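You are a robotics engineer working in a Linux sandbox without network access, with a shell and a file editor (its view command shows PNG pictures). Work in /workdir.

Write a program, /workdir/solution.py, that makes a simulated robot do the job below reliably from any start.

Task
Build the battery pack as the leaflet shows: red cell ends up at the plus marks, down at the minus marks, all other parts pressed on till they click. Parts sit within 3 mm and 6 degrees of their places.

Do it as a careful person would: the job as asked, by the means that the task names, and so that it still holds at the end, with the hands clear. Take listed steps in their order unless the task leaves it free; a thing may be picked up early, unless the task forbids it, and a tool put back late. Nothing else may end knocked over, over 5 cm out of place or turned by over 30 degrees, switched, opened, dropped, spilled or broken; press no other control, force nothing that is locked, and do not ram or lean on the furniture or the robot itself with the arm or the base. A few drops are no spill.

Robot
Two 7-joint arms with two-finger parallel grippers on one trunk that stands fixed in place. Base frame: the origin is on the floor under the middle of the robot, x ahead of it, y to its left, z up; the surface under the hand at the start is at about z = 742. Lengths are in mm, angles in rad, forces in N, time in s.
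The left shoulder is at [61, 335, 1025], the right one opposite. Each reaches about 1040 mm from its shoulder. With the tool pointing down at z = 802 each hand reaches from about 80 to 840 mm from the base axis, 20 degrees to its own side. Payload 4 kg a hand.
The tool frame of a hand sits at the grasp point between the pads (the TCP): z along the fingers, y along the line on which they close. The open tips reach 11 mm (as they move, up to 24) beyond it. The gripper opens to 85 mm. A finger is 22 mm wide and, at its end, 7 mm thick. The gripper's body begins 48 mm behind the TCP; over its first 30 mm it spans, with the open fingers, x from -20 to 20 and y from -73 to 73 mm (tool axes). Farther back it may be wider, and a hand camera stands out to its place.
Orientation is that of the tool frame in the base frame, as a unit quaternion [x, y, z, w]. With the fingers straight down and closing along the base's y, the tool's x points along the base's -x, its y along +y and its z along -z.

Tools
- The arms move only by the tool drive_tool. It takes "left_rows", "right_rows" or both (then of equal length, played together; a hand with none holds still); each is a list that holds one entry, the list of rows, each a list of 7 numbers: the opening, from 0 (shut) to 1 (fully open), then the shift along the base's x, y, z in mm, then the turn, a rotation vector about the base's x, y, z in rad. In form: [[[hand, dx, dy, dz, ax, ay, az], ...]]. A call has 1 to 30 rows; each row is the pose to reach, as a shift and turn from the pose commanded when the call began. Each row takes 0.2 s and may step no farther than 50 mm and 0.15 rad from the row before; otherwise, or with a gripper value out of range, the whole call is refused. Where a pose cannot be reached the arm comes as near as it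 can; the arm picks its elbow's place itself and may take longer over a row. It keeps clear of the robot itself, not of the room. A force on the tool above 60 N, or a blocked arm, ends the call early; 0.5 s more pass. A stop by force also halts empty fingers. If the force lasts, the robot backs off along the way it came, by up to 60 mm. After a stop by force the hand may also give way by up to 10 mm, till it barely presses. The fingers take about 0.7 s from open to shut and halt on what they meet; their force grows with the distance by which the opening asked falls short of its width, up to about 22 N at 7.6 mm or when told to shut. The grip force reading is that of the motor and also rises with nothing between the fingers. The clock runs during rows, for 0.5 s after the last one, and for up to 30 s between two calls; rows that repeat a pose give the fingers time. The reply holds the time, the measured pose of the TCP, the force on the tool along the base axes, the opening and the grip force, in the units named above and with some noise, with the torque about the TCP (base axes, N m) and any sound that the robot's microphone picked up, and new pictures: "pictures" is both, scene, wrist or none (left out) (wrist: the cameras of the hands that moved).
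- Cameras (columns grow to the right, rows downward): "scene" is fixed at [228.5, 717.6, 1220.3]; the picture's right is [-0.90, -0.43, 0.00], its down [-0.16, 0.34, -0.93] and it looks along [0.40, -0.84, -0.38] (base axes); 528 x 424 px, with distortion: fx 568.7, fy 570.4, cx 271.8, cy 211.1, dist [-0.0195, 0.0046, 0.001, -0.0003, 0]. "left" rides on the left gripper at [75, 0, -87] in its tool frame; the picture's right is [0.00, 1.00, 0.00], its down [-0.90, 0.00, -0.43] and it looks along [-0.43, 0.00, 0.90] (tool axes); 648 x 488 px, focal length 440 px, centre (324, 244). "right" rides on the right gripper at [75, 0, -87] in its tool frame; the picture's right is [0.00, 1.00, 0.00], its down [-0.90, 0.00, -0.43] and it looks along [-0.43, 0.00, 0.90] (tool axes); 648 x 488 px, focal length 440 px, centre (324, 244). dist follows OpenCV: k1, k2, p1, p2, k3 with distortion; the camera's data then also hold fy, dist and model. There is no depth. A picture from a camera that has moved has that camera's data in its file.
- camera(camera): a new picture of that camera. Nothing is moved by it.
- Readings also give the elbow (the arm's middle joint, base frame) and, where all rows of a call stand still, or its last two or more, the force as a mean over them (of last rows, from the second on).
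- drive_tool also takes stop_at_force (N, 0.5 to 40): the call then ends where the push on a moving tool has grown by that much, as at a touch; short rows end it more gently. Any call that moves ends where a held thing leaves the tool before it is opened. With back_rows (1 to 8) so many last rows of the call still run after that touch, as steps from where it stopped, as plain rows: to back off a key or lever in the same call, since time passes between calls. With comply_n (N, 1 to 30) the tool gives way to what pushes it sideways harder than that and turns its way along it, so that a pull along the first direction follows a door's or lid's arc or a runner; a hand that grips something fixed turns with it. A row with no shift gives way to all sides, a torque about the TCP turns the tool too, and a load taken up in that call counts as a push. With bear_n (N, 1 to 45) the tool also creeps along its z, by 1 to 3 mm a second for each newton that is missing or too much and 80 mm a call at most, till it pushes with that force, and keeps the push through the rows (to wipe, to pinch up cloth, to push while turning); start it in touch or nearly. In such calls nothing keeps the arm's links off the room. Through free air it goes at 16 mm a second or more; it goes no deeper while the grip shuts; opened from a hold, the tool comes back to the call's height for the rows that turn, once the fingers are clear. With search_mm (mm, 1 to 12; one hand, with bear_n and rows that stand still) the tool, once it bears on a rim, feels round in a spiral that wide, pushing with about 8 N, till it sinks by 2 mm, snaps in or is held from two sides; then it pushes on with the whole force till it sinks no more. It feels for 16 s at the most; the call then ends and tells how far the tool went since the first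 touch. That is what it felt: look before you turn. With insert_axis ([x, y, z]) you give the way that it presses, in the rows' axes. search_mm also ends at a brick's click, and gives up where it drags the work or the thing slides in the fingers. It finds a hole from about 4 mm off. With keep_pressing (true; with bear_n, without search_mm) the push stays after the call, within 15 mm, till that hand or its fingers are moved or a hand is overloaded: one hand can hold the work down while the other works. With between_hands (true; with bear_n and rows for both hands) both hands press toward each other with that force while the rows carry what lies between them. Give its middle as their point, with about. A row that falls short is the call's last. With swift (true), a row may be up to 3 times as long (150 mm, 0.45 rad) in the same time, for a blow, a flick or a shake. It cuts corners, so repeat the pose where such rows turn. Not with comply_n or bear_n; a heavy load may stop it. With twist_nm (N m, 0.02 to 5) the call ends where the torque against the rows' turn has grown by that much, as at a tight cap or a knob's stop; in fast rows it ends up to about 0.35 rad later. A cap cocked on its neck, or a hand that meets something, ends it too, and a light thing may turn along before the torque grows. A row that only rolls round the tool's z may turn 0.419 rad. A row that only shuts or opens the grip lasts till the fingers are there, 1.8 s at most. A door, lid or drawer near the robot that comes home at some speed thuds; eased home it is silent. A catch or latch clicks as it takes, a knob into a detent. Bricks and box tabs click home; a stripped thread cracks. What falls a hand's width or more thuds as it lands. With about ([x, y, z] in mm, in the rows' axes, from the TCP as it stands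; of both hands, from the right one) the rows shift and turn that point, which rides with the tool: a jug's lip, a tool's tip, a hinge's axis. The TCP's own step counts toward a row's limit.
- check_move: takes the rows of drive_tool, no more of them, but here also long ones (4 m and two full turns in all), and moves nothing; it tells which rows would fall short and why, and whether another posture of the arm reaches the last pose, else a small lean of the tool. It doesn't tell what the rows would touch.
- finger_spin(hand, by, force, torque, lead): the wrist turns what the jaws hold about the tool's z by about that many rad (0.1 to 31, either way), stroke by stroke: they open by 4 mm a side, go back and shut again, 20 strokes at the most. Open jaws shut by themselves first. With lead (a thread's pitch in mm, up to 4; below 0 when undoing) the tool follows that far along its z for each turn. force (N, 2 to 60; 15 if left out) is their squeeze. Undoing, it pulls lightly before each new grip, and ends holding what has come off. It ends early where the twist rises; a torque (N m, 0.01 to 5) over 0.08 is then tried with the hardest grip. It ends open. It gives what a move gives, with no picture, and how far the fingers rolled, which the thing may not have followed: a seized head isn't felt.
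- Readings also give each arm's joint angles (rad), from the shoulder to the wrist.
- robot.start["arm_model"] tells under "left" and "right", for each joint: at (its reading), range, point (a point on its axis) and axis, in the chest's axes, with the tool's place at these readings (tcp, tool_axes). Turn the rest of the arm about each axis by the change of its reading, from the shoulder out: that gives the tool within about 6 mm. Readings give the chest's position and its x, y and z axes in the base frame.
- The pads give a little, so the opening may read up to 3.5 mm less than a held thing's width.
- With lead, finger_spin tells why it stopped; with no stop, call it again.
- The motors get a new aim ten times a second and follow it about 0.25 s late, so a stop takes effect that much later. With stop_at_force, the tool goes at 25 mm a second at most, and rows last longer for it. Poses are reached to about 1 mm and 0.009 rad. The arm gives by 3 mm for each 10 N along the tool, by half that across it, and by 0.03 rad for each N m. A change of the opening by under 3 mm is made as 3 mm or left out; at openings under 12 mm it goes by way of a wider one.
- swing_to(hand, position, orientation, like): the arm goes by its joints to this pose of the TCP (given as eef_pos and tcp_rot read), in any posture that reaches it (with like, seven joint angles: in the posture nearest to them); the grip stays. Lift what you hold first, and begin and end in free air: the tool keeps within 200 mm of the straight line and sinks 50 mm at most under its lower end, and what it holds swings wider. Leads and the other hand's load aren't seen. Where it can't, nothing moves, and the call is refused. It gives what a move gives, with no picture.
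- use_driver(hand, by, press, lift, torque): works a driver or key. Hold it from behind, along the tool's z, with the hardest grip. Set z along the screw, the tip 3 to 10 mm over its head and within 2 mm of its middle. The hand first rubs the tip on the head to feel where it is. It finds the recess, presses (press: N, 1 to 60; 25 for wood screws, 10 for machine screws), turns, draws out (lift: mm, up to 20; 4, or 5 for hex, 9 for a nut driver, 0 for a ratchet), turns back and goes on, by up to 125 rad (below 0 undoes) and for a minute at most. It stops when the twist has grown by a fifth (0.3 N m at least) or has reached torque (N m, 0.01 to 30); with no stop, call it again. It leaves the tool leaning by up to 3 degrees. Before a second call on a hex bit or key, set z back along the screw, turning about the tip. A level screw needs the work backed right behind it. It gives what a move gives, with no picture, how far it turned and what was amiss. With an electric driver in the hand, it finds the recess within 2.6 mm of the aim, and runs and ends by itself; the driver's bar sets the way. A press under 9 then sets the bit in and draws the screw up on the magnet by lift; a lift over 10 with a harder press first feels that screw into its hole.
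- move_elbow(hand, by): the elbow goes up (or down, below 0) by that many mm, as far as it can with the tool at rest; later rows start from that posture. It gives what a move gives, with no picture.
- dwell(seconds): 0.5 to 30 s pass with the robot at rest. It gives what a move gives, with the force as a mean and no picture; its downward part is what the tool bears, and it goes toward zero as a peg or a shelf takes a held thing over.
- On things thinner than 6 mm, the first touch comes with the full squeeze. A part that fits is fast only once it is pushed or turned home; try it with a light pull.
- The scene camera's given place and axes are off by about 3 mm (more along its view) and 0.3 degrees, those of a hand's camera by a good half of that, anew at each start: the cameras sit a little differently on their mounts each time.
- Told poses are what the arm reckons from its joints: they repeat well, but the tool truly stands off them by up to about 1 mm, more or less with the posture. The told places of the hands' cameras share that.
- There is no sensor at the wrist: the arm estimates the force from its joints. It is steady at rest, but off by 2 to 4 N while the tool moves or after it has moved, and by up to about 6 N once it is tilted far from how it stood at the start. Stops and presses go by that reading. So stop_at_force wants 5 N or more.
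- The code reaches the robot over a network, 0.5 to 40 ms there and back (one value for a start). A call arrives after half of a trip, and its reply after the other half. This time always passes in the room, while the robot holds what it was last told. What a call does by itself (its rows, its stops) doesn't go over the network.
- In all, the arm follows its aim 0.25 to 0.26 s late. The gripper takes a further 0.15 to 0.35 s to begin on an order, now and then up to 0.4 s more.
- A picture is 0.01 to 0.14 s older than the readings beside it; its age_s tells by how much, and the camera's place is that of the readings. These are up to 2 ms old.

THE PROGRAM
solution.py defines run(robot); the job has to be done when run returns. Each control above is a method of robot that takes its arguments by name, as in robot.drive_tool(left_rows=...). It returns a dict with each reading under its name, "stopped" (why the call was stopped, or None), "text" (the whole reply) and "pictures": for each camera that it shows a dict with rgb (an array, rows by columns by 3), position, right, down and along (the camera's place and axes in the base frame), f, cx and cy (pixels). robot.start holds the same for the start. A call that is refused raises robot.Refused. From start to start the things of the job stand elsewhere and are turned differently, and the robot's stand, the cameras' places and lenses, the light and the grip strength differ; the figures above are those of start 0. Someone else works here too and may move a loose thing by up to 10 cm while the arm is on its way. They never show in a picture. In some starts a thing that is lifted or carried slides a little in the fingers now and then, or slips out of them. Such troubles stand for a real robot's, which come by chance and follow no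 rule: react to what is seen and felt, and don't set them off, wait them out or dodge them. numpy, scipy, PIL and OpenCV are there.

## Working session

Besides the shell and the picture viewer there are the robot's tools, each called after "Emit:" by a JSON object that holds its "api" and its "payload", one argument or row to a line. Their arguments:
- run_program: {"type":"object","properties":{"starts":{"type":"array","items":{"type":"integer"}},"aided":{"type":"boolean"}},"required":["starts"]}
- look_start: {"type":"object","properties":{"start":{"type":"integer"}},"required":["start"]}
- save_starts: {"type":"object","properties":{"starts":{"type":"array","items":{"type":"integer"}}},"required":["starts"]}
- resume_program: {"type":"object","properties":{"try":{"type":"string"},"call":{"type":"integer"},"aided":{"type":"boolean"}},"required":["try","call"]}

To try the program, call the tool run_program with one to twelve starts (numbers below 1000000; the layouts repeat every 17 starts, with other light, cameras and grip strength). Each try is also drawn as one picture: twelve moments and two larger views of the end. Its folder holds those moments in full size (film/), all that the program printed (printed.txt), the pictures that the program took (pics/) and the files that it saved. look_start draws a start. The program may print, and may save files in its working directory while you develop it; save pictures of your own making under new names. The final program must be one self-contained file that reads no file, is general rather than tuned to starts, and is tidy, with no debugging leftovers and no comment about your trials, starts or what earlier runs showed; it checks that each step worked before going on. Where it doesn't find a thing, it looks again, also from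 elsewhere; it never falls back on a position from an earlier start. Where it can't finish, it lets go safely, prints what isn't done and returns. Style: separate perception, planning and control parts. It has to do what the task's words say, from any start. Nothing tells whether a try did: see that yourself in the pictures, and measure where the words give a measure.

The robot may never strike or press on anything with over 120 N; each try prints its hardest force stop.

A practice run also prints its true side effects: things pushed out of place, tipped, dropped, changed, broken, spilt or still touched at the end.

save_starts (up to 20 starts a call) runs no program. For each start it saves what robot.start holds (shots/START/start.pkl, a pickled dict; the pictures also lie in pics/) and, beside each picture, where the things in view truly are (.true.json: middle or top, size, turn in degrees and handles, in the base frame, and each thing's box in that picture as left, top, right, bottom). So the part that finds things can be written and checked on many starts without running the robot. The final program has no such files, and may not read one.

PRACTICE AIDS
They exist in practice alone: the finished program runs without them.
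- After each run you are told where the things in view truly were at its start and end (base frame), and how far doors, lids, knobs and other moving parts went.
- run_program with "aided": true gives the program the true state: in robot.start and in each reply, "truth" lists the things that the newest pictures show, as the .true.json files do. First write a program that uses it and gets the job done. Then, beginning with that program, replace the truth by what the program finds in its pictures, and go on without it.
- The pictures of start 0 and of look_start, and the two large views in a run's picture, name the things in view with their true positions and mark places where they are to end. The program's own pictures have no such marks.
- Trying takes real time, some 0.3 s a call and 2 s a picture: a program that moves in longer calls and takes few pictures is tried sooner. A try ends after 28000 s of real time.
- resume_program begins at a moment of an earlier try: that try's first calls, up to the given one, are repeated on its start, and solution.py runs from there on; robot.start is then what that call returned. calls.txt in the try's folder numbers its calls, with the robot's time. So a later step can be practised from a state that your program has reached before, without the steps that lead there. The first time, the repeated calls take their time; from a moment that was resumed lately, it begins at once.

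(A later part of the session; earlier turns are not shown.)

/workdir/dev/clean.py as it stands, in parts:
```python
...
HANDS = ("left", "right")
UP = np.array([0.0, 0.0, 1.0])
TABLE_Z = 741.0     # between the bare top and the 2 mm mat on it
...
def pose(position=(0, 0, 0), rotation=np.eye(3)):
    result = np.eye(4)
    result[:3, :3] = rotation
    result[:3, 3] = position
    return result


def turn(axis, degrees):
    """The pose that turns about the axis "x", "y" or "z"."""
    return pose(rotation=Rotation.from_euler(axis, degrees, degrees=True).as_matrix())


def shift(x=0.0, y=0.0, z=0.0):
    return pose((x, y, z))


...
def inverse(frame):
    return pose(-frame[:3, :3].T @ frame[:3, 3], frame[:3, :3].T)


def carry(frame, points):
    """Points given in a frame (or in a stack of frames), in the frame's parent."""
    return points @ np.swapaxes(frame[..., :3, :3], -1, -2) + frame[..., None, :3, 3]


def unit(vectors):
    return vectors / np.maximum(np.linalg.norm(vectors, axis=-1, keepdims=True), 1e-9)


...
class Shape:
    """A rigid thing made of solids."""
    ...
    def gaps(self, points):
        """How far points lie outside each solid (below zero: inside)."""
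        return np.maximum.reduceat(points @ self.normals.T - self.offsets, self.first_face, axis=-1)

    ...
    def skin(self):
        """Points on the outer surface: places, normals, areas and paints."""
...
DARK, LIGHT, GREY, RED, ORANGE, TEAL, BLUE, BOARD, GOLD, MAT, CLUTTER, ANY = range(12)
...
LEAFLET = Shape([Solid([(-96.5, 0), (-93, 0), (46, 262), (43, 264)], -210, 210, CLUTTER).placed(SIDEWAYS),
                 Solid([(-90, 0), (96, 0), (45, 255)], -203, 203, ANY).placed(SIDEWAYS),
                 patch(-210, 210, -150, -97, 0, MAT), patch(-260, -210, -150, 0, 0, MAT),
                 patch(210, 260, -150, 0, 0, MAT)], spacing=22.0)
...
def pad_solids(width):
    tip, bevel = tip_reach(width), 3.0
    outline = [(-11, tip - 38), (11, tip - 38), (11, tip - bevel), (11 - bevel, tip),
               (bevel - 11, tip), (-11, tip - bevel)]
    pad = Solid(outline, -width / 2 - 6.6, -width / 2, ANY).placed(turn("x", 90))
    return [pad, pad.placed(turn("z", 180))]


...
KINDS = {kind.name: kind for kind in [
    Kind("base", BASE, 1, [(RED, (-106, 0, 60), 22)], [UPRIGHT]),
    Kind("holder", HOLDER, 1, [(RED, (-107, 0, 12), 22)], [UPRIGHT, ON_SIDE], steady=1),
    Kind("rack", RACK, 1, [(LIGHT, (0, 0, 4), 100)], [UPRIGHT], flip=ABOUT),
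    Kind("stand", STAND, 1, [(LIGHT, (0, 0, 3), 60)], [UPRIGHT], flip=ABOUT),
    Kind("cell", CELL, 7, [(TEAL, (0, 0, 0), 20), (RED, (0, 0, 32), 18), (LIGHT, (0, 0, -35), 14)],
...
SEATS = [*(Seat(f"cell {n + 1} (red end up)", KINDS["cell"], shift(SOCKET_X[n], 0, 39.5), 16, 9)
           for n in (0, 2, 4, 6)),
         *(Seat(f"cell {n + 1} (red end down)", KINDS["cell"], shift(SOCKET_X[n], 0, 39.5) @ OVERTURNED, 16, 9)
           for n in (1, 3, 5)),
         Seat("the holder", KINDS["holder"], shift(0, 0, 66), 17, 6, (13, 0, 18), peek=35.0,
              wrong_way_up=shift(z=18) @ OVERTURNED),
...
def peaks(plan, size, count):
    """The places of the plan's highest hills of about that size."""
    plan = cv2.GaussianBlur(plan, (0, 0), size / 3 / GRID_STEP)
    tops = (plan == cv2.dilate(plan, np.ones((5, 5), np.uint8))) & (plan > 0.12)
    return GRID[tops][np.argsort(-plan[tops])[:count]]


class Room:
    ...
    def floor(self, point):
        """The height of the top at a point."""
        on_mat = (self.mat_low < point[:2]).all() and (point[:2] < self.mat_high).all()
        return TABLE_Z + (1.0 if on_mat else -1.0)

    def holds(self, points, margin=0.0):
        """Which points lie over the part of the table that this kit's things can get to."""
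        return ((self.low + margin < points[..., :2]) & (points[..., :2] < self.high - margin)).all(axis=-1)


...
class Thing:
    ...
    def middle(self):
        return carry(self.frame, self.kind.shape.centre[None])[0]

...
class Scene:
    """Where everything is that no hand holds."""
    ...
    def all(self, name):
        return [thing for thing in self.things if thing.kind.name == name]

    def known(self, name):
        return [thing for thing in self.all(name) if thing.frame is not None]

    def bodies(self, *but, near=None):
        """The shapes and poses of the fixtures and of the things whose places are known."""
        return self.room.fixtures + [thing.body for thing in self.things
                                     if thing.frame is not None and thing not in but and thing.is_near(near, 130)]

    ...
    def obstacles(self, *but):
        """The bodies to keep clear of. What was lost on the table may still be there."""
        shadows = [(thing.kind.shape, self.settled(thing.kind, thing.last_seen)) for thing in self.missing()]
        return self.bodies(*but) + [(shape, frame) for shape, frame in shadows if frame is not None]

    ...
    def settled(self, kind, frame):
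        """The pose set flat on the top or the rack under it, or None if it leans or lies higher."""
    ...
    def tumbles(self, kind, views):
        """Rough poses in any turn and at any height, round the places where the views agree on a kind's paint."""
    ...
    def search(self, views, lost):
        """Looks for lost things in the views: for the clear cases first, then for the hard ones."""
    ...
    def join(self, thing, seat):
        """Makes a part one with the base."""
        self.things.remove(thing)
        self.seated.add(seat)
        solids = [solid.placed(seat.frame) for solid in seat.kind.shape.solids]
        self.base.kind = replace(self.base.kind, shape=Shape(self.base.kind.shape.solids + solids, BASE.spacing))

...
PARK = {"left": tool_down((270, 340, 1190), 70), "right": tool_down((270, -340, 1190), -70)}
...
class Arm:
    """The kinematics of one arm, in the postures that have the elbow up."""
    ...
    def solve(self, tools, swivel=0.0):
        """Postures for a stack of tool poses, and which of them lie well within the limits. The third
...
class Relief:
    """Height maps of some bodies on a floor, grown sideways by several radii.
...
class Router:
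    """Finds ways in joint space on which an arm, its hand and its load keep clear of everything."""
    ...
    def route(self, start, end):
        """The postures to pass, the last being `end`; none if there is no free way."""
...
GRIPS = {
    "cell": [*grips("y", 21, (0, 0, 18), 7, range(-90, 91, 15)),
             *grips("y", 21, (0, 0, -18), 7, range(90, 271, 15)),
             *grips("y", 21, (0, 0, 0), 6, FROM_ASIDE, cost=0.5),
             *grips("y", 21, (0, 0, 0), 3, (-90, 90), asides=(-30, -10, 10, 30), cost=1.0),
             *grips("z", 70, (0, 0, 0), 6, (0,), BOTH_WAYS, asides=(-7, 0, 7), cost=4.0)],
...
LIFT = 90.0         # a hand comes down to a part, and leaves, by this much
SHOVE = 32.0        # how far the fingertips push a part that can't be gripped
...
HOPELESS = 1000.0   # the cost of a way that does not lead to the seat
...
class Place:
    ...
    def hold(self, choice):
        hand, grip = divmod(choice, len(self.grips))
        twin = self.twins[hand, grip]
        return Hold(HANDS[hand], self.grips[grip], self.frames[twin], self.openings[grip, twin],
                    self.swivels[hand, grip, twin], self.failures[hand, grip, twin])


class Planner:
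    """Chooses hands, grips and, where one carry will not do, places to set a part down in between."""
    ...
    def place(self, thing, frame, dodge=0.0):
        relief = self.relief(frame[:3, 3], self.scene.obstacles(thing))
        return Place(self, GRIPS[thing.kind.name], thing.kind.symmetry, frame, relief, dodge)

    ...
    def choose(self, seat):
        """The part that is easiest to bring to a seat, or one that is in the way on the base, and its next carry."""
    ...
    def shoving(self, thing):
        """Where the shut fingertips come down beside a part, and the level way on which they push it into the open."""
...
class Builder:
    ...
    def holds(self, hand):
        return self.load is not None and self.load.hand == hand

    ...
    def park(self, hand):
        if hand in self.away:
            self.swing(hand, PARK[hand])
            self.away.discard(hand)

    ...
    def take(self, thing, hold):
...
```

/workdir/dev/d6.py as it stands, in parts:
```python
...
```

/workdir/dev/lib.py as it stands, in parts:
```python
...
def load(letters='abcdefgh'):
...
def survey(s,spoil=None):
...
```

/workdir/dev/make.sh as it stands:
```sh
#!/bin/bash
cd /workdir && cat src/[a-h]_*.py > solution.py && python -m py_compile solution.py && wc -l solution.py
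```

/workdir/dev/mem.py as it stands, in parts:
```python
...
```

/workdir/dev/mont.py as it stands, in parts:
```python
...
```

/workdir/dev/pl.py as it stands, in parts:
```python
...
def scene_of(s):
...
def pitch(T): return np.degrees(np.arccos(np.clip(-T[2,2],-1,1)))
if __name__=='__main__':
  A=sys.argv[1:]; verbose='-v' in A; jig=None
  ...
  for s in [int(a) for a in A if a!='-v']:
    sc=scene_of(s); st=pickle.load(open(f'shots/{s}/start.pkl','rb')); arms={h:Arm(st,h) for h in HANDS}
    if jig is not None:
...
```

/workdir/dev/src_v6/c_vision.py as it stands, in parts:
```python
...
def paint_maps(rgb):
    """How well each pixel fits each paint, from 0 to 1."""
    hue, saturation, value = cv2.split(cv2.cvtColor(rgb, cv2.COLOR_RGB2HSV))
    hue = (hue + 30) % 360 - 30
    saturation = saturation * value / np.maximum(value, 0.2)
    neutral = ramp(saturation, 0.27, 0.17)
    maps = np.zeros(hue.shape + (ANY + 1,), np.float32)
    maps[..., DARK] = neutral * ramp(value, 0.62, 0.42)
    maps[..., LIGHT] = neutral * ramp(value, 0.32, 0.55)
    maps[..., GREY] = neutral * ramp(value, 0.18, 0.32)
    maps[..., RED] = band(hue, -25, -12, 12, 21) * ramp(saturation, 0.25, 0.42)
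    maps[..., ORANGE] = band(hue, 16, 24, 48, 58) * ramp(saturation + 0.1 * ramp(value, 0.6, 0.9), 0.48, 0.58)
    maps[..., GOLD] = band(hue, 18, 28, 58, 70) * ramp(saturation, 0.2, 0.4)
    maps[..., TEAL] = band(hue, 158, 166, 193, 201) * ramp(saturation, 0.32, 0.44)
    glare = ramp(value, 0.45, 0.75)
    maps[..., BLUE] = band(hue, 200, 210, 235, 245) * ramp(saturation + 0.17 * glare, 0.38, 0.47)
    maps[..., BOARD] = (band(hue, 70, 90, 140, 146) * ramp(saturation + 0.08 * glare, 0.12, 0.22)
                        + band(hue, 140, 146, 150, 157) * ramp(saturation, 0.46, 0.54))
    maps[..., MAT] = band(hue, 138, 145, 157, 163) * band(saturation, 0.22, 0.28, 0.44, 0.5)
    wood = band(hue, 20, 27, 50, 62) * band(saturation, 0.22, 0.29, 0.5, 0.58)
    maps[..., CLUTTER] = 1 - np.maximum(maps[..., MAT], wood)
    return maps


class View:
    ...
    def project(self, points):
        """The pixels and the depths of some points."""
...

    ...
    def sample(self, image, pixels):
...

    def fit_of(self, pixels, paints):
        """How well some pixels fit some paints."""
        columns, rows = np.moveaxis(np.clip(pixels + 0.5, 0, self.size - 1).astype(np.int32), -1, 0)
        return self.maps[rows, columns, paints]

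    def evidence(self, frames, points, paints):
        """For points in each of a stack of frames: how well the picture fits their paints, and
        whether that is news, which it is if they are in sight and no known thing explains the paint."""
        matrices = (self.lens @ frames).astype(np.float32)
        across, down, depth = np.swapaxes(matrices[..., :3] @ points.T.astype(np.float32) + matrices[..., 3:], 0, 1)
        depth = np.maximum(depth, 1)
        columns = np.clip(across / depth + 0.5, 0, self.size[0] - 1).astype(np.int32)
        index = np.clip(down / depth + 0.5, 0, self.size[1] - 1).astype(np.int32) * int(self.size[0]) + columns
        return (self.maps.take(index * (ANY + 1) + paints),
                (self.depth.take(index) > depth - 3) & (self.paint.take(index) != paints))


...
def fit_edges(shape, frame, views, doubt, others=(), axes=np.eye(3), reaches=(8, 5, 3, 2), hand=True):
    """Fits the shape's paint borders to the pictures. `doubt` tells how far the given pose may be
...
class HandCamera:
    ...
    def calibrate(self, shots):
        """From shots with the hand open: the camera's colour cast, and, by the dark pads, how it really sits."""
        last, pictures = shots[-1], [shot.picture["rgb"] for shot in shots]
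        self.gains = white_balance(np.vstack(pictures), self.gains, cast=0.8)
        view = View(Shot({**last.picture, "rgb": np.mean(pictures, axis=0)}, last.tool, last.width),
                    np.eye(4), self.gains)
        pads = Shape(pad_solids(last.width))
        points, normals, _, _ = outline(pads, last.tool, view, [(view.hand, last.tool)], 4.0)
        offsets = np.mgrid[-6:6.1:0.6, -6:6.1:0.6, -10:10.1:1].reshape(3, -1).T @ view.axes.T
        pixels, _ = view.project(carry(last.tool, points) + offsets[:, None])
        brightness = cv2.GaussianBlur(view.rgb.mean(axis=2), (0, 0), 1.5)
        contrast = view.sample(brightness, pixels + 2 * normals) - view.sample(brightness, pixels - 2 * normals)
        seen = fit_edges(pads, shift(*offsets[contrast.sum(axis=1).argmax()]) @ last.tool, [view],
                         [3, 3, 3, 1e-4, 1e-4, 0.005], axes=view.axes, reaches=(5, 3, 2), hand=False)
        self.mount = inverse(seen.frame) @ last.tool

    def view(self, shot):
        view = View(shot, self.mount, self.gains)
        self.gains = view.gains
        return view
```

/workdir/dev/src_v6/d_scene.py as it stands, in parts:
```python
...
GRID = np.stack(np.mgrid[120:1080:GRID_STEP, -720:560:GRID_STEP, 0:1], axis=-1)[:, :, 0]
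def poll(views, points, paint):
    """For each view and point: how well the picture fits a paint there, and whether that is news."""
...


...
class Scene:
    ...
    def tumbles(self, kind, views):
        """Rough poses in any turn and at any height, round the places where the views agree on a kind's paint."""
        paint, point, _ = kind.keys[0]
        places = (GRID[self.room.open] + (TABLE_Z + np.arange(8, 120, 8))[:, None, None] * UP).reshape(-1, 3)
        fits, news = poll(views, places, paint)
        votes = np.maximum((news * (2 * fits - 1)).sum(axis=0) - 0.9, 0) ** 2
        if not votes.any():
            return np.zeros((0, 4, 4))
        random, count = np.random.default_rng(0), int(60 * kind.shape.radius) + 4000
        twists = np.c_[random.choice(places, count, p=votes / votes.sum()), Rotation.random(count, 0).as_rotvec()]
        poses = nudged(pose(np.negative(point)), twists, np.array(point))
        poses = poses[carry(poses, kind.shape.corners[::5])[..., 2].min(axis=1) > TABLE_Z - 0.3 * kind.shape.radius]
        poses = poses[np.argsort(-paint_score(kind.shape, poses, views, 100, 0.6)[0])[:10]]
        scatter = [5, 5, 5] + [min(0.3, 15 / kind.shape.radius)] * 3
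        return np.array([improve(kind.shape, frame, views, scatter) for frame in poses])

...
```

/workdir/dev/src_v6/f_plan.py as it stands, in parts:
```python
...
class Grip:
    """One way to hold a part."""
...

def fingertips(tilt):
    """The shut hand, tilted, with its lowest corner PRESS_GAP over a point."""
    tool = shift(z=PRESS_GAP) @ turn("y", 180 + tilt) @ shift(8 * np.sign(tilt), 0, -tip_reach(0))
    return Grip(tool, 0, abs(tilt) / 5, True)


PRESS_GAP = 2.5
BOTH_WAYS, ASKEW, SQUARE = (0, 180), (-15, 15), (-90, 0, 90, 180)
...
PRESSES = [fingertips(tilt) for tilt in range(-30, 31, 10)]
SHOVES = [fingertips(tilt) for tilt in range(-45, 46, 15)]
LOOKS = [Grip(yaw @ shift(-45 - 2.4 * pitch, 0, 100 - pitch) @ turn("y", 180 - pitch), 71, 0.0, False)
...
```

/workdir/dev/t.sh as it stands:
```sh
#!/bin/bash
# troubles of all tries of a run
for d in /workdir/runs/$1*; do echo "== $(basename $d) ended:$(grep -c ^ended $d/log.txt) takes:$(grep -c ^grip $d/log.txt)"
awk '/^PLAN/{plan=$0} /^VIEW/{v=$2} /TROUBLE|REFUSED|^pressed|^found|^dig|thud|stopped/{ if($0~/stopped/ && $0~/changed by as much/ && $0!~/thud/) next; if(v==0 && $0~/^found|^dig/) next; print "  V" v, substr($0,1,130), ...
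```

View /workdir/dev/m1.png

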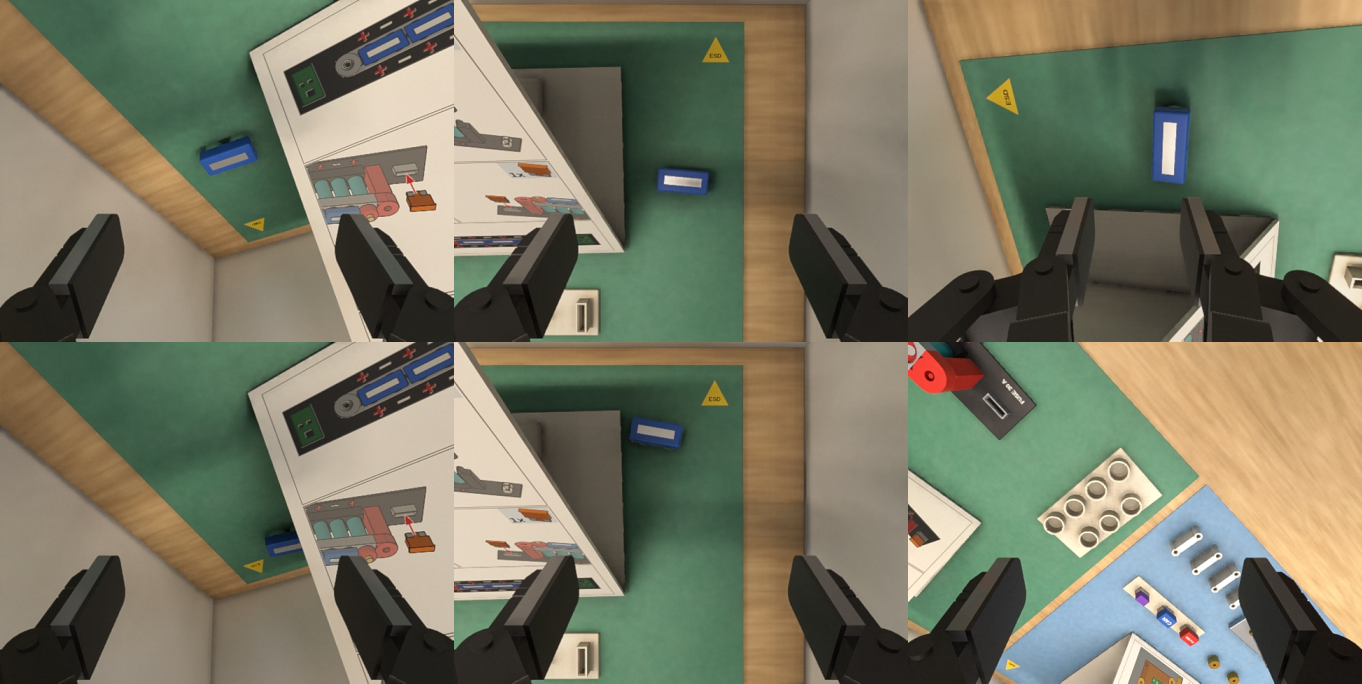

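```bash
cd /workdir && cat > dev/mv.py <<'EOF'
"""parts moved by up to 10 cm: python dev/mv.py first last | -l seeds.  Only far / hemmed-in cases are planned."""
from pl import *
SH=np.array([[61,335],[61,-335]])
ST={}
def arms_of(s):
    if s not in ST:
        st=pickle.load(open(f'shots/{s}/start.pkl','rb')); ST[s]={h:Arm(st,h) for h in HANDS}
    return ST[s]
def clear(sc,t,f,gap):
    room=sc.room; pts=carry(f,t.kind.shape.skin[0])*(1,1,0)+(0,0,743.5)
    if not room.holds(pts,5).all(): return False
    for sh,T in sc.bodies(t):
        if sh is room.fixtures[0][0] or sh is room.fixtures[1][0]: continue
        if sh is LEAFLET:
            if sh.gaps(carry(inverse(T),pts))[:,:2].min()<gap: return False
        else:
            q=carry(T,sh.skin[0])[:,:2]
            if np.linalg.norm(q.mean(0)-pts[:,:2].mean(0))<sh.radius+t.kind.shape.radius+40 and np.linalg.norm(pts[:,None,:2]-q[None],axis=-1).min()<gap: return False
    return True
def case(seed):
    if seed<0:
        sc=scene_of(3); t=max(sc.all('link'),key=lambda t:t.middle[0]); t.frame=shift(902,-341,742)@turn('z',80); return 3,sc,t
    r=np.random.default_rng(seed); s=int(r.integers(17)); sc=scene_of(s)
    parts=[t for t in sc.things if t.kind.is_part and not (t.kind.name=='cell' and t.middle[2]>779.5)]
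    t=parts[r.integers(len(parts))]
    for k in range(100):
        a=r.uniform(0,2*np.pi); d=r.uniform(40,100); m=t.middle
        f=shift(*m)@shift(d*np.cos(a),d*np.sin(a))@turn('z',r.uniform(-20,20))@shift(*-m)@t.frame
        f=shift(z=sc.room.floor(f[:3,3])-sc.room.floor(m))@f
        if clear(sc,t,f,8): t.frame=f; return s,sc,t
    return s,sc,None
def check(seed,verbose=False):
    s,sc,t=case(seed)
    if t is None: return
    arms=arms_of(s); park={h:arms[h].solve(PARK[h][None])[0][0] for h in HANDS}; pl=Planner(arms,sc,lambda h:park[h])
    last=[x for x in SEATS if x.kind is t.kind][-1]
    for seat in SEATS[:SEATS.index(last)]: sc.join([x for x in sc.known(seat.kind.name) if x is not t][0],seat)
    head=f'{seed} L{s} {t.kind.name} {t.middle.round()} yaw {np.degrees(np.arctan2(t.frame[1,0],t.frame[0,0])):.0f} up {t.frame[2,2]:.0f}'
    if not verbose and pl.place(t,t.frame).costs.min()<12: print('easy',seed,flush=True); return
    out=[]
    for hop in range(8):
        thing,mv=pl.choose(last)
        if mv.cost<HOPELESS:
            a=arms[mv.take.hand]; q1=a.solve((shift(z=LIFT)@mv.take.tool)[None],mv.take.swivel)[0][0]
            ok=Router(a,sc,round(mv.take.opening),[]).route(park[mv.take.hand],q1)
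            out.append(f'grip c{mv.cost:.0f} p{pitch(mv.take.tool):.0f} g{GRIPS[t.kind.name].index(mv.take.grip)} firm{int(mv.take.grip.firm)}'+('' if ok else ' NOROUTE')); break
        try: hold,way=pl.shoving(thing)
        except Trouble: out.append('FAIL'); break
        a=arms[hold.hand]; q1=a.solve((shift(z=LIFT)@hold.tool)[None],hold.swivel)[0][0]
        out.append(f'shove {unit(way)[:2].round(1)} p{pitch(hold.tool):.0f}'+('' if Router(a,sc,0,[]).route(park[hold.hand],q1) else ' NOROUTE'))
        f=pose(unit(way)*SHOVE)@thing.frame; g=sc.settled(thing.kind,f); g=f if g is None else g
        if clear(sc,t,g,0): thing.frame=g
        else: out[-1]+=' blocked'
    else: out.append('FAIL')
    print('hard',head,'; '.join(out),flush=True)
if __name__=='__main__':
    A=sys.argv[1:]
    for seed in (map(int,A[1:]) if A[0]=='-l' else range(int(A[0]),int(A[1]))): check(seed,A[0]=='-l')
EOF
export OMP_NUM_THREADS=1 OPENBLAS_NUM_THREADS=1; python dev/mv.py -l -1; (timeout 540 python dev/mv.py 0 1000 > dev/mv0.txt 2>&1 &); timeout 540 python dev/mv.py 1000 2000 > dev/mv1.txt 2>&1; sleep 3; cat dev/mv[01].txt | grep -c easy; cat dev/mv[01].txt | grep -c hard; cat dev/mv[01].txt | grep -E "shove" | grep -vc FAIL;  cat dev/mv[01].txt | grep -E "FAIL|NOROUTE|Error" | cut -c1-150
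```

```text
hard -1 L3 link [ 902. -341.  754.] yaw 80 up 1 FAIL
1882
22
11
hard 9 L7 fuse [ 796. -396.  747.] yaw 56 up 0 shove [-1.   0.3] p45; FAIL
hard 282 L13 link [ 966. -253.  753.] yaw 77 up 1 shove [0. 1.] p45 blocked; shove [0. 1.] p45 blocked; shove [0. 1.] p45 blocked; shove [0. 1.] p45 b
hard 579 L16 cell [732. 352. 751.] yaw -177 up -0 FAIL
hard 852 L3 link [ 909. -369.  753.] yaw 99 up 1 grip c31 p30 g37 firm1 NOROUTE
hard 1287 L3 link [ 888. -353.  753.] yaw 65 up 1 FAIL
hard 1578 L16 cell [723. 339. 751.] yaw 172 up -0 FAIL
```

```bash
cd /workdir && python - <<'EOF'
p='src/f_plan.py'; s=open(p).read()
old=s[s.index('def fingertips(tilt):'):s.index('PRESS_GAP = 2.5')]
new='''def fingertips(tilt, roll=0):
    """The shut hand, tilted and rolled, with its lowest corner PRESS_GAP over a point."""
    tool = turn("x", roll) @ turn("y", 180 + tilt)
    corners = carry(tool, Shape(pad_solids(0)).corners)
    lowest = corners[corners[:, 2] < corners[:, 2].min() + 0.01].mean(axis=0)
    return Grip(pose(PRESS_GAP * UP - lowest) @ tool, 0, abs(tilt) / 5 + abs(roll) / 3, True)


'''
s=s.replace(old,new)
s=s.replace("SHOVES = [fingertips(tilt) for tilt in range(-45, 46, 15)]","SHOVES = [fingertips(tilt, roll) for tilt in range(-45, 46, 15) for roll in (0, -20, 20, -30, 30, -40, 40)]")
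open(p,'w').write(s)
EOF
export OMP_NUM_THREADS=1 OPENBLAS_NUM_THREADS=1; time python dev/mv.py -l -1 9 282 579 852 1287 1578 | cut -c1-330; grep shove dev/mv[01].txt | grep -v FAIL | cut -c17-170
```

```text
hard -1 L3 link [ 902. -341.  754.] yaw 80 up 1 shove [-1.  0.] p48; shove [-1.  0.] p48 NOROUTE; grip c29 p21 g52 firm0
hard 9 L7 fuse [ 796. -396.  747.] yaw 56 up 0 shove [-1.   0.3] p36; FAIL
hard 282 L13 link [ 966. -253.  753.] yaw 77 up 1 shove [-1.  0.] p52; shove [-1.  0.] p45; shove [-1.  0.] p45; grip c24 p21 g57 firm0
hard 579 L16 cell [732. 352. 751.] yaw -177 up -0 FAIL
hard 852 L3 link [ 909. -369.  753.] yaw 99 up 1 grip c31 p30 g37 firm1 NOROUTE
hard 1287 L3 link [ 888. -353.  753.] yaw 65 up 1 shove [-1.  0.] p33; grip c35 p21 g52 firm0
hard 1578 L16 cell [723. 339. 751.] yaw 172 up -0 FAIL
 163 L7 fuse [ 886. -457.  747.] yaw 57 up 0 shove [-0.7  0.7] p45; shove [-0.9  0.5] p45; shove [-0.9  0.5] p30; shove [-1.  0.] p30; shove [-1.   0.3] p
 276 L10 fuse [ 822. -286.  747.] yaw -91 up 0 shove [-0.9  0.5] p30; shove [-1.  0.] p30; grip c36 p17 g28 firm1
 795 L13 link [ 958. -272.  753.] yaw 59 up 1 shove [-0.9  0.5] p45; shove [-1.  0.] p45; grip c26 p33 g59 firm0
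 927 L10 fuse [ 821. -284.  747.] yaw -119 up 0 shove [-0.9  0.5] p30; grip c45 p30 g41 firm1
 1030 L6 cell [809. 215. 777.] yaw 166 up 1 shove [-1.  0.] p30; grip c47 p45 g9 firm1
 1308 L10 fuse [ 856. -301.  747.] yaw -106 up 0 shove [-0.7  0.7] p30; shove [-1.   0.3] p30; shove [-1.   0.3] p30; grip c40 p15 g40 firm1
 1321 L7 fuse [ 874. -488.  747.] yaw 26 up 0 shove [-0.7  0.7] p30; shove [-0.7  0.7] p30; grip c44 p30 g53 firm1
 1527 L2 holder [ 731. -114.  751.] yaw -90 up 1 shove [-0.3  1. ] p15; grip c39 p33 g147 firm0
 1742 L15 fuse [ 864. -370.  747.] yaw -116 up 0 shove [-0.7  0.7] p30; shove [-0.7  0.7] p30; grip c45 p30 g37 firm1
 1818 L10 fuse [ 852. -283.  747.] yaw -112 up 0 shove [-0.9  0.5] p45; shove [-1.  0.] p30; grip c45 p30 g41 firm1
 1856 L10 fuse [ 815. -294.  747.] yaw -104 up 0 shove [-0.9  0.5] p30; shove [-1.   0.3] p15; grip c39 p32 g13 firm1
 1964 L1 link [ 846. -282.  754.] yaw -13 up 1 shove [-1.  0.] p30; shove [-1.  0.] p30; grip c17 p15 g34 firm1
real	1m2.498s
user	1m1.945s
sys	0m0.540s
```

```bash
cd /workdir && cat > dev/mv2.py <<'EOF'
from mv import *
ims=[]
for seed in map(int,sys.argv[1:]):
    s,sc,t=case(seed); m=t.middle
    R=Relief(sc.obstacles(t),741,m-250,m+250,1.0,[0]); im=np.clip(np.sqrt(R.heights-741)*15+30,0,255).astype(np.uint8)
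    im=cv2.cvtColor(im,cv2.COLOR_GRAY2BGR); P=(carry(t.frame,t.kind.shape.skin[0])[:,:2]-R.low).round().astype(int); im[P[:,0],P[:,1]]=(0,140,255)
    ims.append(im[::-1,::-1][:500,:500]); L=sc.room.fixtures[2][1]; print(seed,m,sc.room.mat_low,L[:2,3],np.degrees(np.arctan2(L[1,0],L[0,0])))
cv2.imwrite('dev/m1.png',np.hstack(ims))
EOF
python dev/mv2.py 9 579 852
```

```text
9 [ 795.5  -395.92  746.55] [ 458. -530.] [ 835.51 -163.06] -94.45552373382012
579 [732.28 352.36 750.58] [ 558. -430.] [953.79   4.83] -93.48525850594766
852 [ 908.82 -369.34  753.5 ] [ 458. -430.] [831.25 -94.82] -88.80964009426002
```

View /workdir/dev/m1.png

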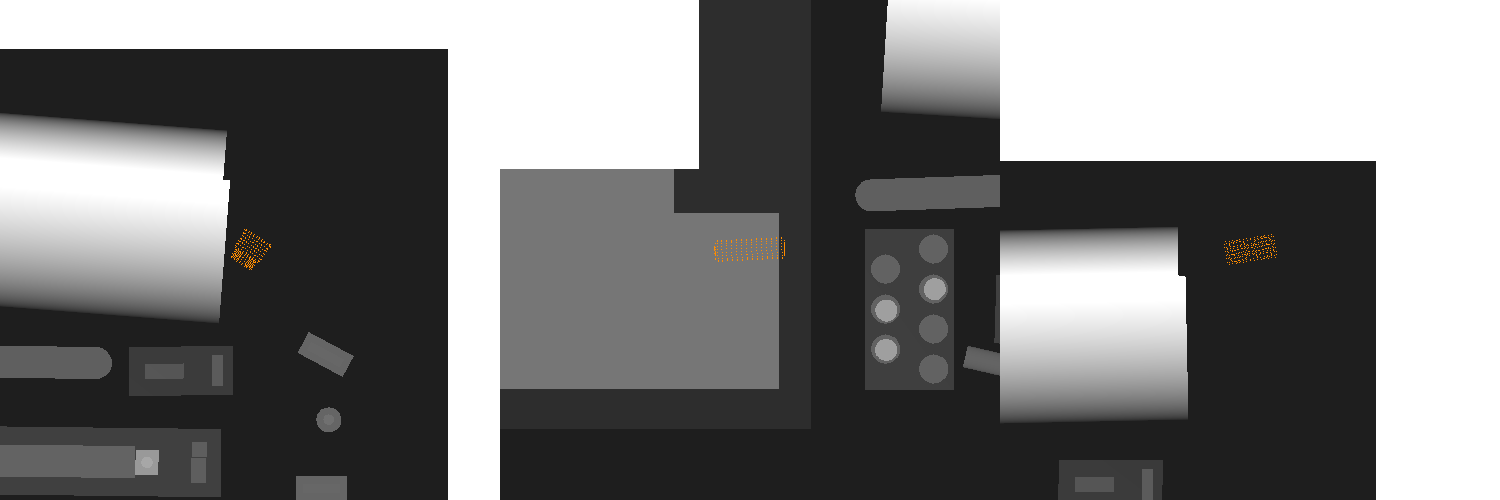

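```bash
cd /workdir && python - <<'EOF'
p='src/c_vision.py'; s=open(p).read()
s=s.replace('"""How well each pixel fits each paint, from 0 to 1."""','"""How well each pixel fits each paint, from 0 to 255."""')
s=s.replace("    maps[..., CLUTTER] = 1 - np.maximum(maps[..., MAT], wood)\n    return maps\n","    maps[..., CLUTTER] = 1 - np.maximum(maps[..., MAT], wood)\n    return cv2.convertScaleAbs(maps, alpha=255)\n")
s=s.replace('"""How well some pixels fit some paints."""','"""How well some pixels fit some paints, from 0 to 1."""')
s=s.replace("return self.maps[rows, columns, paints]","return self.maps[rows, columns, paints] / 255")
s=s.replace("return (self.maps.take(index * (ANY + 1) + paints),","return (self.maps.take(index * (ANY + 1) + paints) / np.float32(255),")
open(p,'w').write(s)
EOF
grep -n "\.maps" src/c_vision.py src/d_scene.py src/h_build.py; python dev/mem.py 3 | sed -n '1,7p;$p'; python dev/mem.py 4 | sed -n '1,7p;$p'
```

```text
src/c_vision.py:59:        self.maps = paint_maps(self.rgb)
src/c_vision.py:106:        mask = np.zeros(self.maps.shape[:2], np.uint8)
src/c_vision.py:122:        return self.maps[rows, columns, paints] / 255
src/c_vision.py:132:        return (self.maps.take(index * (ANY + 1) + paints) / np.float32(255),
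import rss 87 anon 41 peak 88
views rss 237 anon 186 peak 243
room rss 273 anon 220 peak 273
search rss 289 anon 236 peak 335
dig rss 289 anon 236 peak 335
freed rss 225 anon 172 peak 289
cell 1 (red end up) rss 225 anon 172 peak 225
the fuse rss 226 anon 172 peak 226
import rss 87 anon 41 peak 88
views rss 242 anon 191 peak 242
room rss 246 anon 193 peak 246
search rss 280 anon 227 peak 326
dig rss 280 anon 227 peak 326
freed rss 221 anon 168 peak 280
cell 1 (red end up) rss 221 anon 168 peak 221
the fuse rss 222 anon 168 peak 222
```

```bash
cd /workdir && cat > dev/mem2.py <<'EOF'
from lib import *
import tracemalloc,functools
M=sys.modules['built']; M.LOG=lambda *a:None
tracemalloc.start(); peaks={}; stack=[]
def wrap(owner,name):
    f=getattr(owner,name)
    @functools.wraps(f)
    def g(*a,**k):
        cur,pk=tracemalloc.get_traced_memory()
        if stack: stack[-1]=max(stack[-1],pk)
        tracemalloc.reset_peak(); stack.append(0)
        try: return f(*a,**k)
        finally:
            p=max(stack.pop(),tracemalloc.get_traced_memory()[1]); peaks[name]=max(peaks.get(name,0),(p-cur)>>20)
            if stack: stack[-1]=max(stack[-1],p)
    setattr(owner,name,g)
for o,n in [(M,'paint_maps'),(M,'paint_score'),(M,'poll'),(M,'fit_edges'),(M,'exposure'),(View,'claim'),(View,'__init__'),(Shape,'cast'),(Shape,'gaps'),(HandCamera,'calibrate'),(Scene,'tumbles'),(Scene,'guesses'),(Relief,'grade'),(Planner,'choose'),(Planner,'shoving'),(Router,'route'),(Room,'find_mat')]: wrap(o,n)
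s=int(sys.argv[1]); views,th,cams=survey(s); print('live',tracemalloc.get_traced_memory()[0]>>20, {k:v.nbytes>>10 for k,v in vars(views[0]).items() if hasattr(v,'nbytes') and v.nbytes>1e5})
sc=Scene(views); sc.search(views,sc.things)
for n in ('fuse','holder'):
    sc.all(n)[0].frame=None; sc.tumbles(KINDS[n],views); sc.search(views,sc.all(n))
del views; print('live',tracemalloc.get_traced_memory()[0]>>20)
st=pickle.load(open(f'shots/{s}/start.pkl','rb')); arms={h:Arm(st,h) for h in HANDS}
park={h:arms[h].solve(PARK[h][None])[0][0] for h in HANDS}; pl=Planner(arms,sc,lambda h:park[h])
for seat in SEATS:
    thing,mv=pl.choose(seat); h=mv.take.hand; a=arms[h]
    q1=a.solve((shift(z=LIFT)@mv.take.tool)[None],mv.take.swivel)[0][0]
    Router(a,sc,round(mv.take.opening),[]).route(park[h],q1)
    if seat.kind.name=='cap': pl.shoving(thing)
    sc.join(thing,seat)
print(peaks)
EOF
python dev/mem2.py 3
```

```text
live 99 {'rgb': 3705, 'maps': 3705, 'hidden': 308, 'depth': 1235, 'paint': 308}
live 1
{'paint_maps': 25, 'claim': 43, '__init__': 36, 'cast': 42, 'fit_edges': 5, 'calibrate': 108, 'poll': 74, 'find_mat': 12, 'gaps': 34, 'exposure': 9, 'paint_score': 14, 'guesses': 15, 'tumbles': 143, 'grade': 31, 'choose': 23, 'route': 4, 'shoving': 46}
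```

```bash
cd /workdir && python - <<'EOF'
p='src/c_vision.py'; s=open(p).read()
old=s[s.index("        offsets = np.mgrid[-6:6.1:0.6"):s.index("        self.mount = inverse(seen.frame)")]
new='''        brightness = cv2.GaussianBlur(view.rgb.mean(axis=2), (0, 0), 1.5)

        def contrast(offsets):
            pixels, _ = view.project(carry(last.tool, points) + offsets[:, None])
            return (view.sample(brightness, pixels + 2 * normals) - view.sample(brightness, pixels - 2 * normals)).sum(1)

        layers = np.mgrid[-6:6.1:0.6, -6:6.1:0.6, -10:10.1:1].T.reshape(21, -1, 3) @ view.axes.T
        offset = layers.reshape(-1, 3)[np.argmax([contrast(layer) for layer in layers])]
        seen = fit_edges(pads, shift(*offset) @ last.tool, [view], [3, 3, 3, 1e-4, 1e-4, 0.005],
                         axes=view.axes, reaches=(5, 3, 2), hand=False)
'''
new=new.replace('''            return (view.sample(brightness, pixels + 2 * normals) - view.sample(brightness, pixels - 2 * normals)).sum(1)
''','''            outside, inside = (view.sample(brightness, pixels + way * normals) for way in (2, -2))
            return (outside - inside).sum(axis=1)
''')
s=s.replace(old,new); open(p,'w').write(s)
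p='src/d_scene.py'; s=open(p).read()
old=s[s.index("        places = (GRID[self.room.open] + (TABLE_Z + np.arange(8, 120, 8))"):s.index("        if not votes.any():")]
new='''        levels = GRID[self.room.open] + (TABLE_Z + np.arange(8, 120, 8))[:, None, None] * UP
        votes = [(news * (2 * fits - 1)).sum(axis=0) for fits, news in (poll(views, level, paint) for level in levels)]
        places, votes = np.vstack(levels), np.maximum(np.concatenate(votes) - 0.9, 0) ** 2
'''
s=s.replace(old,new); open(p,'w').write(s)
EOF
sed -n '/def tumbles/,/def judge/p' src/d_scene.py; python dev/mem2.py 3; python dev/mem.py 3 | sed -n '1,7p;$p'
```

```text
    def tumbles(self, kind, views):
        """Rough poses in any turn and at any height, round the places where the views agree on a kind's paint."""
        paint, point, _ = kind.keys[0]
        levels = GRID[self.room.open] + (TABLE_Z + np.arange(8, 120, 8))[:, None, None] * UP
        votes = [(news * (2 * fits - 1)).sum(axis=0) for fits, news in (poll(views, level, paint) for level in levels)]
        places, votes = np.vstack(levels), np.maximum(np.concatenate(votes) - 0.9, 0) ** 2
        if not votes.any():
            return np.zeros((0, 4, 4))
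        random, count = np.random.default_rng(0), int(60 * kind.shape.radius) + 4000
        twists = np.c_[random.choice(places, count, p=votes / votes.sum()), Rotation.random(count, 0).as_rotvec()]
        poses = nudged(pose(np.negative(point)), twists, np.array(point))
        poses = poses[carry(poses, kind.shape.corners[::5])[..., 2].min(axis=1) > TABLE_Z - 0.3 * kind.shape.radius]
        poses = poses[np.argsort(-paint_score(kind.shape, poses, views, 100, 0.6)[0])[:10]]
        scatter = [5, 5, 5] + [min(0.3, 15 / kind.shape.radius)] * 3
        return np.array([improve(kind.shape, frame, views, scatter) for frame in poses])

    def judge(self, kind, frame, views):
live 99 {'rgb': 3705, 'maps': 3705, 'hidden': 308, 'depth': 1235, 'paint': 308}
live 1
{'paint_maps': 25, 'claim': 43, '__init__': 36, 'cast': 42, 'fit_edges': 5, 'calibrate': 43, 'poll': 10, 'find_mat': 12, 'gaps': 34, 'exposure': 9, 'paint_score': 14, 'guesses': 15, 'tumbles': 109, 'grade': 31, 'choose': 23, 'route': 4, 'shoving': 46}
import rss 87 anon 41 peak 88
views rss 238 anon 187 peak 238
room rss 240 anon 187 peak 240
search rss 262 anon 209 peak 286
dig rss 262 anon 209 peak 262
freed rss 216 anon 163 peak 269
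cell 1 (red end up) rss 217 anon 163 peak 217
the fuse rss 217 anon 164 peak 217
```

```bash
cd /workdir && python - <<'EOF'
p='src/d_scene.py'; s=open(p).read()
s=s.replace('''        poses = poses[carry(poses, kind.shape.corners[::5])[..., 2].min(axis=1) > TABLE_Z - 0.3 * kind.shape.radius]
''','''        bottoms = (poses[:, 2, :3] @ kind.shape.corners[::5].T).min(axis=1) + poses[:, 2, 3]
        poses = poses[bottoms > TABLE_Z - 0.3 * kind.shape.radius]
''')
open(p,'w').write(s)
EOF
export OMP_NUM_THREADS=1 OPENBLAS_NUM_THREADS=1; (timeout 550 python dev/d6.py 0 0 1 2 3 4 5 6 7 > dev/a0.txt 2>&1 &); timeout 550 python dev/d6.py 0 8 9 10 11 12 13 14 15 16 > dev/a1.txt 2>&1; sleep 45; cat dev/a0.txt dev/a1.txt | cut -c1-140
```

```text
== 0 [ 458. -430.] [978. 278.] [] 8 
    cell [371.0, 68.0, 775.0] err [-1.51  4.94  0.41] tilt 10/0
== 1 [ 458. -430.] [978. 278.] [] 15 
    stand YAW -180
== 2 [ 558. -530.] [1078.  178.] [] 8 
    stand [773.0, -327.0, 750.0] err [ 2.72 -3.03 -0.07] tilt 0/0
== 3 [ 458. -430.] [978. 278.] [] 19 
== 4 [ 510. -478.] [1030.  230.] [] 45 
== 5 [ 458. -430.] [978. 278.] [] 6 
    fuse [572.0, -247.0, 748.0] err [ 0.51  0.19 -1.41] tilt 88/75
    stand YAW 180
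== 6 [ 458. -430.] [978. 278.] [] 7 
== 7 [ 458. -530.] [978. 178.] [] 6 
== 8 [ 458. -530.] [978. 178.] [] 20 
== 9 [ 458. -430.] [978. 278.] [] 10 
    stand YAW -180
== 10 [ 458. -430.] [978. 278.] [] 8 
== 11 [ 558. -482.] [1078.  226.] [] 7 
== 12 [ 458. -430.] [978. 278.] [] 9 
== 13 [ 558. -430.] [1078.  278.] [] 7 
== 14 [ 510. -478.] [1030.  226.] [] 20 
== 15 [ 458. -530.] [978. 178.] [] 6 
    stand [673.0, -327.0, 750.0] err [ 2.26 -2.91 -0.05] tilt 0/0
== 16 [ 558. -430.] [1078.  278.] [] 8 
```

```bash
cd /workdir && dev/make.sh
```

```text
2090 solution.py
```

Emit:
{"api": "run_program", "payload": {
  "starts": [1005,1006],
  "aided": true
}}

```text
start 1005: the program ran to its end; ended at 578 s after 278 calls; force stops 0; side effects: none; picture: runs/046_start1005/film.png
truly, at the start (base frame, mm): battery pack base middle [672.0, -180.0, 783.0], turned -90.0 degrees; teal battery cell middle [587.0, -87.0, 777.0], turned 118.0 degrees; teal battery cell middle [648.0, 78.0, 781.0], turned -88.0 degrees; teal battery cell middle [687.0, 79.0, 781.0], turned -88.0 degrees; teal battery cell middle [757.0, 35.0, 777.0], turned -149.0 degrees; teal battery cell middle [626.0, 125.0, 781.0], turned -88.0 degrees; teal battery cell middle [666.0, 126.0, 781.0], turned -88.0 degrees; teal battery cell middle [802.0, 103.0, 777.0], turned -14.0 degrees; upper cell holder middle [773.0, -130.0, 751.0], turned -81.0 degrees; blue cell link middle [449.0, -233.0, 751.0], turned 109.0 degrees; blue cell link middle [509.0, -109.0, 751.0], turned -17.0 degrees; blue cell link middle [590.0, -354.0, 753.0], turned 135.0 degrees; red terminal cap middle [595.0, -138.0, 756.0], turned -54.0 degrees; green protection module middle [698.0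, -442.0, 752.0], turned 123.0 degrees; orange blade fuse middle [617.0, -443.0, 747.0], turned -55.0 degrees; white spacer bar middle [633.0, 236.0, 754.0], turned -93.0 degrees
truly, at the end (base frame, mm): battery pack base middle [672.0, -180.0, 783.0], turned -90.0 degrees; teal battery cell middle [673.0, -102.0, 782.0], turned 54.0 degrees; teal battery cell middle [673.0, -153.0, 782.0], turned -163.0 degrees; teal battery cell middle [672.0, -128.0, 782.0], turned -49.0 degrees; teal battery cell middle [672.0, -206.0, 782.0], turned -113.0 degrees; teal battery cell middle [673.0, -179.0, 782.0], turned -174.0 degrees; teal battery cell middle [672.0, -232.0, 782.0], turned -43.0 degrees; teal battery cell middle [672.0, -258.0, 782.0], turned -146.0 degrees; upper cell holder middle [672.0, -179.0, 818.0], turned -90.0 degrees; blue cell link middle [672.0, -140.0, 829.0], turned 90.0 degrees; blue cell link middle [672.0, -192.0, 829.0], turned -90.0 degrees; blue cell link middle [672.0, -244.0, 829.0], turned 90.0 degrees; red terminal cap middle [672.0, -101.0, 832.0], turned -104.0 degrees; green protection module middle [673.0, -337.0, 763.0], turned -90.0 degrees; orange blade fuse middle [672.0, -29.0, 766.0], turned 90.0 degrees
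The battery pack is built.

start 1006: the program ran to its end; ended at 682 s after 324 calls; force stops 0; side effects: none; picture: runs/046_start1006/film.png
truly, at the start (base frame, mm): battery pack base middle [561.0, -113.0, 783.0], turned -95.0 degrees; teal battery cell middle [579.0, 103.0, 777.0], turned 121.0 degrees; teal battery cell middle [568.0, 191.0, 781.0], turned -94.0 degrees; teal battery cell middle [608.0, 188.0, 781.0], turned -94.0 degrees; teal battery cell middle [759.0, 192.0, 777.0], turned -148.0 degrees; teal battery cell middle [551.0, 240.0, 781.0], turned -94.0 degrees; teal battery cell middle [591.0, 238.0, 781.0], turned -94.0 degrees; teal battery cell middle [662.0, 238.0, 781.0], turned 35.0 degrees; upper cell holder middle [685.0, 3.0, 751.0], turned -87.0 degrees; blue cell link middle [387.0, -30.0, 751.0], turned -56.0 degrees; blue cell link middle [568.0, -378.0, 753.0], turned -2.0 degrees; blue cell link middle [810.0, -367.0, 753.0], turned 85.0 degrees; red terminal cap middle [477.0, -162.0, 756.0], turned 128.0 degrees; green protection module middle [411.0, -344.0, 750.0], turned 149.0 degrees; orange blade fuse middle [362.0, -207.0, 745.0], turned -23.0 degrees; white spacer bar middle [533.0, 336.0, 754.0], turned -93.0 degrees
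truly, at the end (base frame, mm): battery pack base middle [561.0, -114.0, 783.0], turned -95.0 degrees; teal battery cell middle [564.0, -87.0, 782.0], turned 116.0 degrees; teal battery cell middle [554.0, -190.0, 782.0], turned -157.0 degrees; teal battery cell middle [566.0, -61.0, 782.0], turned -104.0 degrees; teal battery cell middle [559.0, -139.0, 782.0], turned -180.0 degrees; teal battery cell middle [557.0, -165.0, 782.0], turned -86.0 degrees; teal battery cell middle [561.0, -113.0, 782.0], turned -40.0 degrees; teal battery cell middle [568.0, -35.0, 782.0], turned 70.0 degrees; upper cell holder middle [561.0, -113.0, 818.0], turned -95.0 degrees; blue cell link middle [565.0, -74.0, 829.0], turned 84.0 degrees; blue cell link middle [560.0, -126.0, 829.0], turned 85.0 degrees; blue cell link middle [555.0, -177.0, 829.0], turned -95.0 degrees; red terminal cap middle [568.0, -35.0, 832.0], turned 93.0 degrees; green protection module middle [547.0, -270.0, 763.0], turned -95.0 degrees; orange blade fuse middle [575.0, 37.0, 766.0], turned 84.0 degrees
The battery pack is built.
```

```bash
cd /workdir && dev/t.sh 046 | cut -c1-170; awk '/^PLAN the link on cells 6/{f=1} /^PLAN the cap/{f=0} f' runs/046_start1006/log.txt | grep -v "^ " | cut -c1-150 | head -70
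```

```text
== 046_start1005 ended:16 takes:15
 V13 REFUSED [0.487 1.162 0.037 0.475 -0.188 1.011 -2.827] [0.37 0.87 0. 0.83 0.48 1.59 1.13] 
 V13 REFUSED [0.487 1.162 0.037 0.475 -0.188 1.011 -2.827] [0.43 1.02 0.02 0.65 0.15 1.3 -0.85] 
 V13 REFUSED [0.422 1.021 -0.002 0.642 0.164 1.311 -0.853] [0.37 0.87 0. 0.83 0.48 1.59 1.13] 
== 046_start1006 ended:14 takes:20
 V21 call 189.4 stopped in row 5 (left hand): the held thing left the tool; the commanded pose is now the measured one [] 
 V21 TROUBLE the cell slipped out of the hand <cell 4 (red end down) [591. 236. 781.] left seats 1.6 19
 V23 found cell [591. 237. 781.] up [-0. -0. -1.] 
 V28 call 237.3 stopped in row 6 (left hand): the held thing left the tool; the commanded pose is now the measured one [] 
 V28 TROUBLE the cell slipped out of the hand <cell 6 (red end down) [551. 240. 781.] left seats 5.8 18
 V30 found cell [550. 239. 781.] up [0. 0. -1.] 
 V35 TROUBLE the fingers missed the holder <the holder [684. 2. 751.] left seats 5.8 4
 V37 found holder [648. 19. 751.] up [0. 0. 1.] 
 V56 call 515.8 stopped in row 6 (right hand): the held thing left the tool; the commanded pose is now the measured one [] 
 V56 TROUBLE the cap slipped out of the hand <the cap [478. -163. 756.] right seats 5.8 10
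 V58 found cap [477. -161. 757.] up [0. -0. 1.] 
PLAN the link on cells 6 and 7 [ 812. -368.  754.] right table 23.1 54
VIEW 50
track link [-2.7  2.4 -0. ] [-0.  -0.  -0.2] found 0.97 len 511
grip 24.5 servo [ 0.2 -0.2  0.9] [-1.8 -0.2  2.5]
VIEW 51
in hand link [ 0.7 -1.8  0.2] [ 7.8  1.  -0.1] found 0.93 len 734
set down [-0.1  0.4  1.2] [-1.1  1.1  2.4]
PLAN the link on cells 6 and 7 [424.   8. 752.] right seats 0.1 11
VIEW 52
track link [-0.6 -0.6  0. ] [ 0.  -0.   0.2] found 0.95 len 502
grip 23.1 servo [-0.   0.  -0.1] [0.2 1.5 1.3]
VIEW 53
in hand link [ 1.2 -0.6  1.5] [-0.1  1.3 -0. ] found 0.92 len 676
track base [-0.  -0.2 -0.2] [-0.1  0.  -0. ] found 0.95 len 2550
VIEW 54
in hand link [ 1.1 -0.6  1.8] [-0.1  1.  -0. ] found 0.93 len 660
track base [-0.2  0.4  0.2] [ 0.1 -0.  -0. ] found 0.93 len 2920
lag [ 0.1 -0.4] now [-0.  -0.3 14.3]
ended [0.2 0.4 2.2] [-2.1  0.9  4.4] clicks 3
no stop [-5.3  1.  33. ] [ 3.7  1.7 18.1]
pushed [0.5 0.2 0.2] [-1.4  3.4  3.7] clicks 4
VIEW 55
track base [ 0.5 -0.3 -0. ] [ 0.  -0.   0.1] found 0.93 len 2920
confirm link [-0.4  0.   0.2] [ 1.7 -0.3 -0. ] found 1.00 len 441
polarity 808 189
```

Emit:
{"api": "save_starts", "payload": {
  "starts": [1006]
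}}

```text
shots/1006: start.pkl, pics/000_scene.true.json, pics/000_right.true.json, pics/000_left.true.json
```

```bash
cd /workdir && cat > dev/resume2.py <<'EOF'
"""python dev/resume2.py START NSEATED : dev solution that surveys afresh with the first seats filled (for resume_program)"""
import sys,pickle,base64,subprocess
st=pickle.load(open(f'/workdir/shots/{sys.argv[1]}/start.pkl','rb'))
subprocess.run('/workdir/dev/make.sh')
open('/workdir/solution.py','a').write('''

_scene_init = Scene.__init__
def scene_init(self, views):
    _scene_init(self, views)
    for seat in SEATS[:%d]:
        self.join(self.all(seat.kind.name)[0], seat)
Scene.__init__ = scene_init
_run = run
def run(robot):
    import pickle, base64
    robot.start.update(pickle.loads(base64.b64decode(%r)))
    for h in HANDS:
        robot.drive_tool(**{h + '_rows': [[[1.0, 0, 0, 0, 0, 0, 0]]]})
    replies = {h: robot.camera(camera=h) for h in HANDS}
    robot.start.update(replies['right'])
    robot.start['pictures'] = {h: replies[h]['pictures'][h] for h in HANDS}
    _run(robot)
''' % (int(sys.argv[2]), base64.b64encode(pickle.dumps({k:st[k] for k in ('arm_model','chest position','chest axes')}))))
EOF
sleep 5; ls shots/1006 && python dev/resume2.py 1006 10; sed -n '208,213p' runs/045_start1006/calls.txt
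```

```text
pics
start.pkl
2090 solution.py
208 439.7 s swing_to
209 442.0 s swing_to
210 443.6 s drive_tool
211 443.6 s camera
212 446.5 s swing_to
213 446.5 s camera
```

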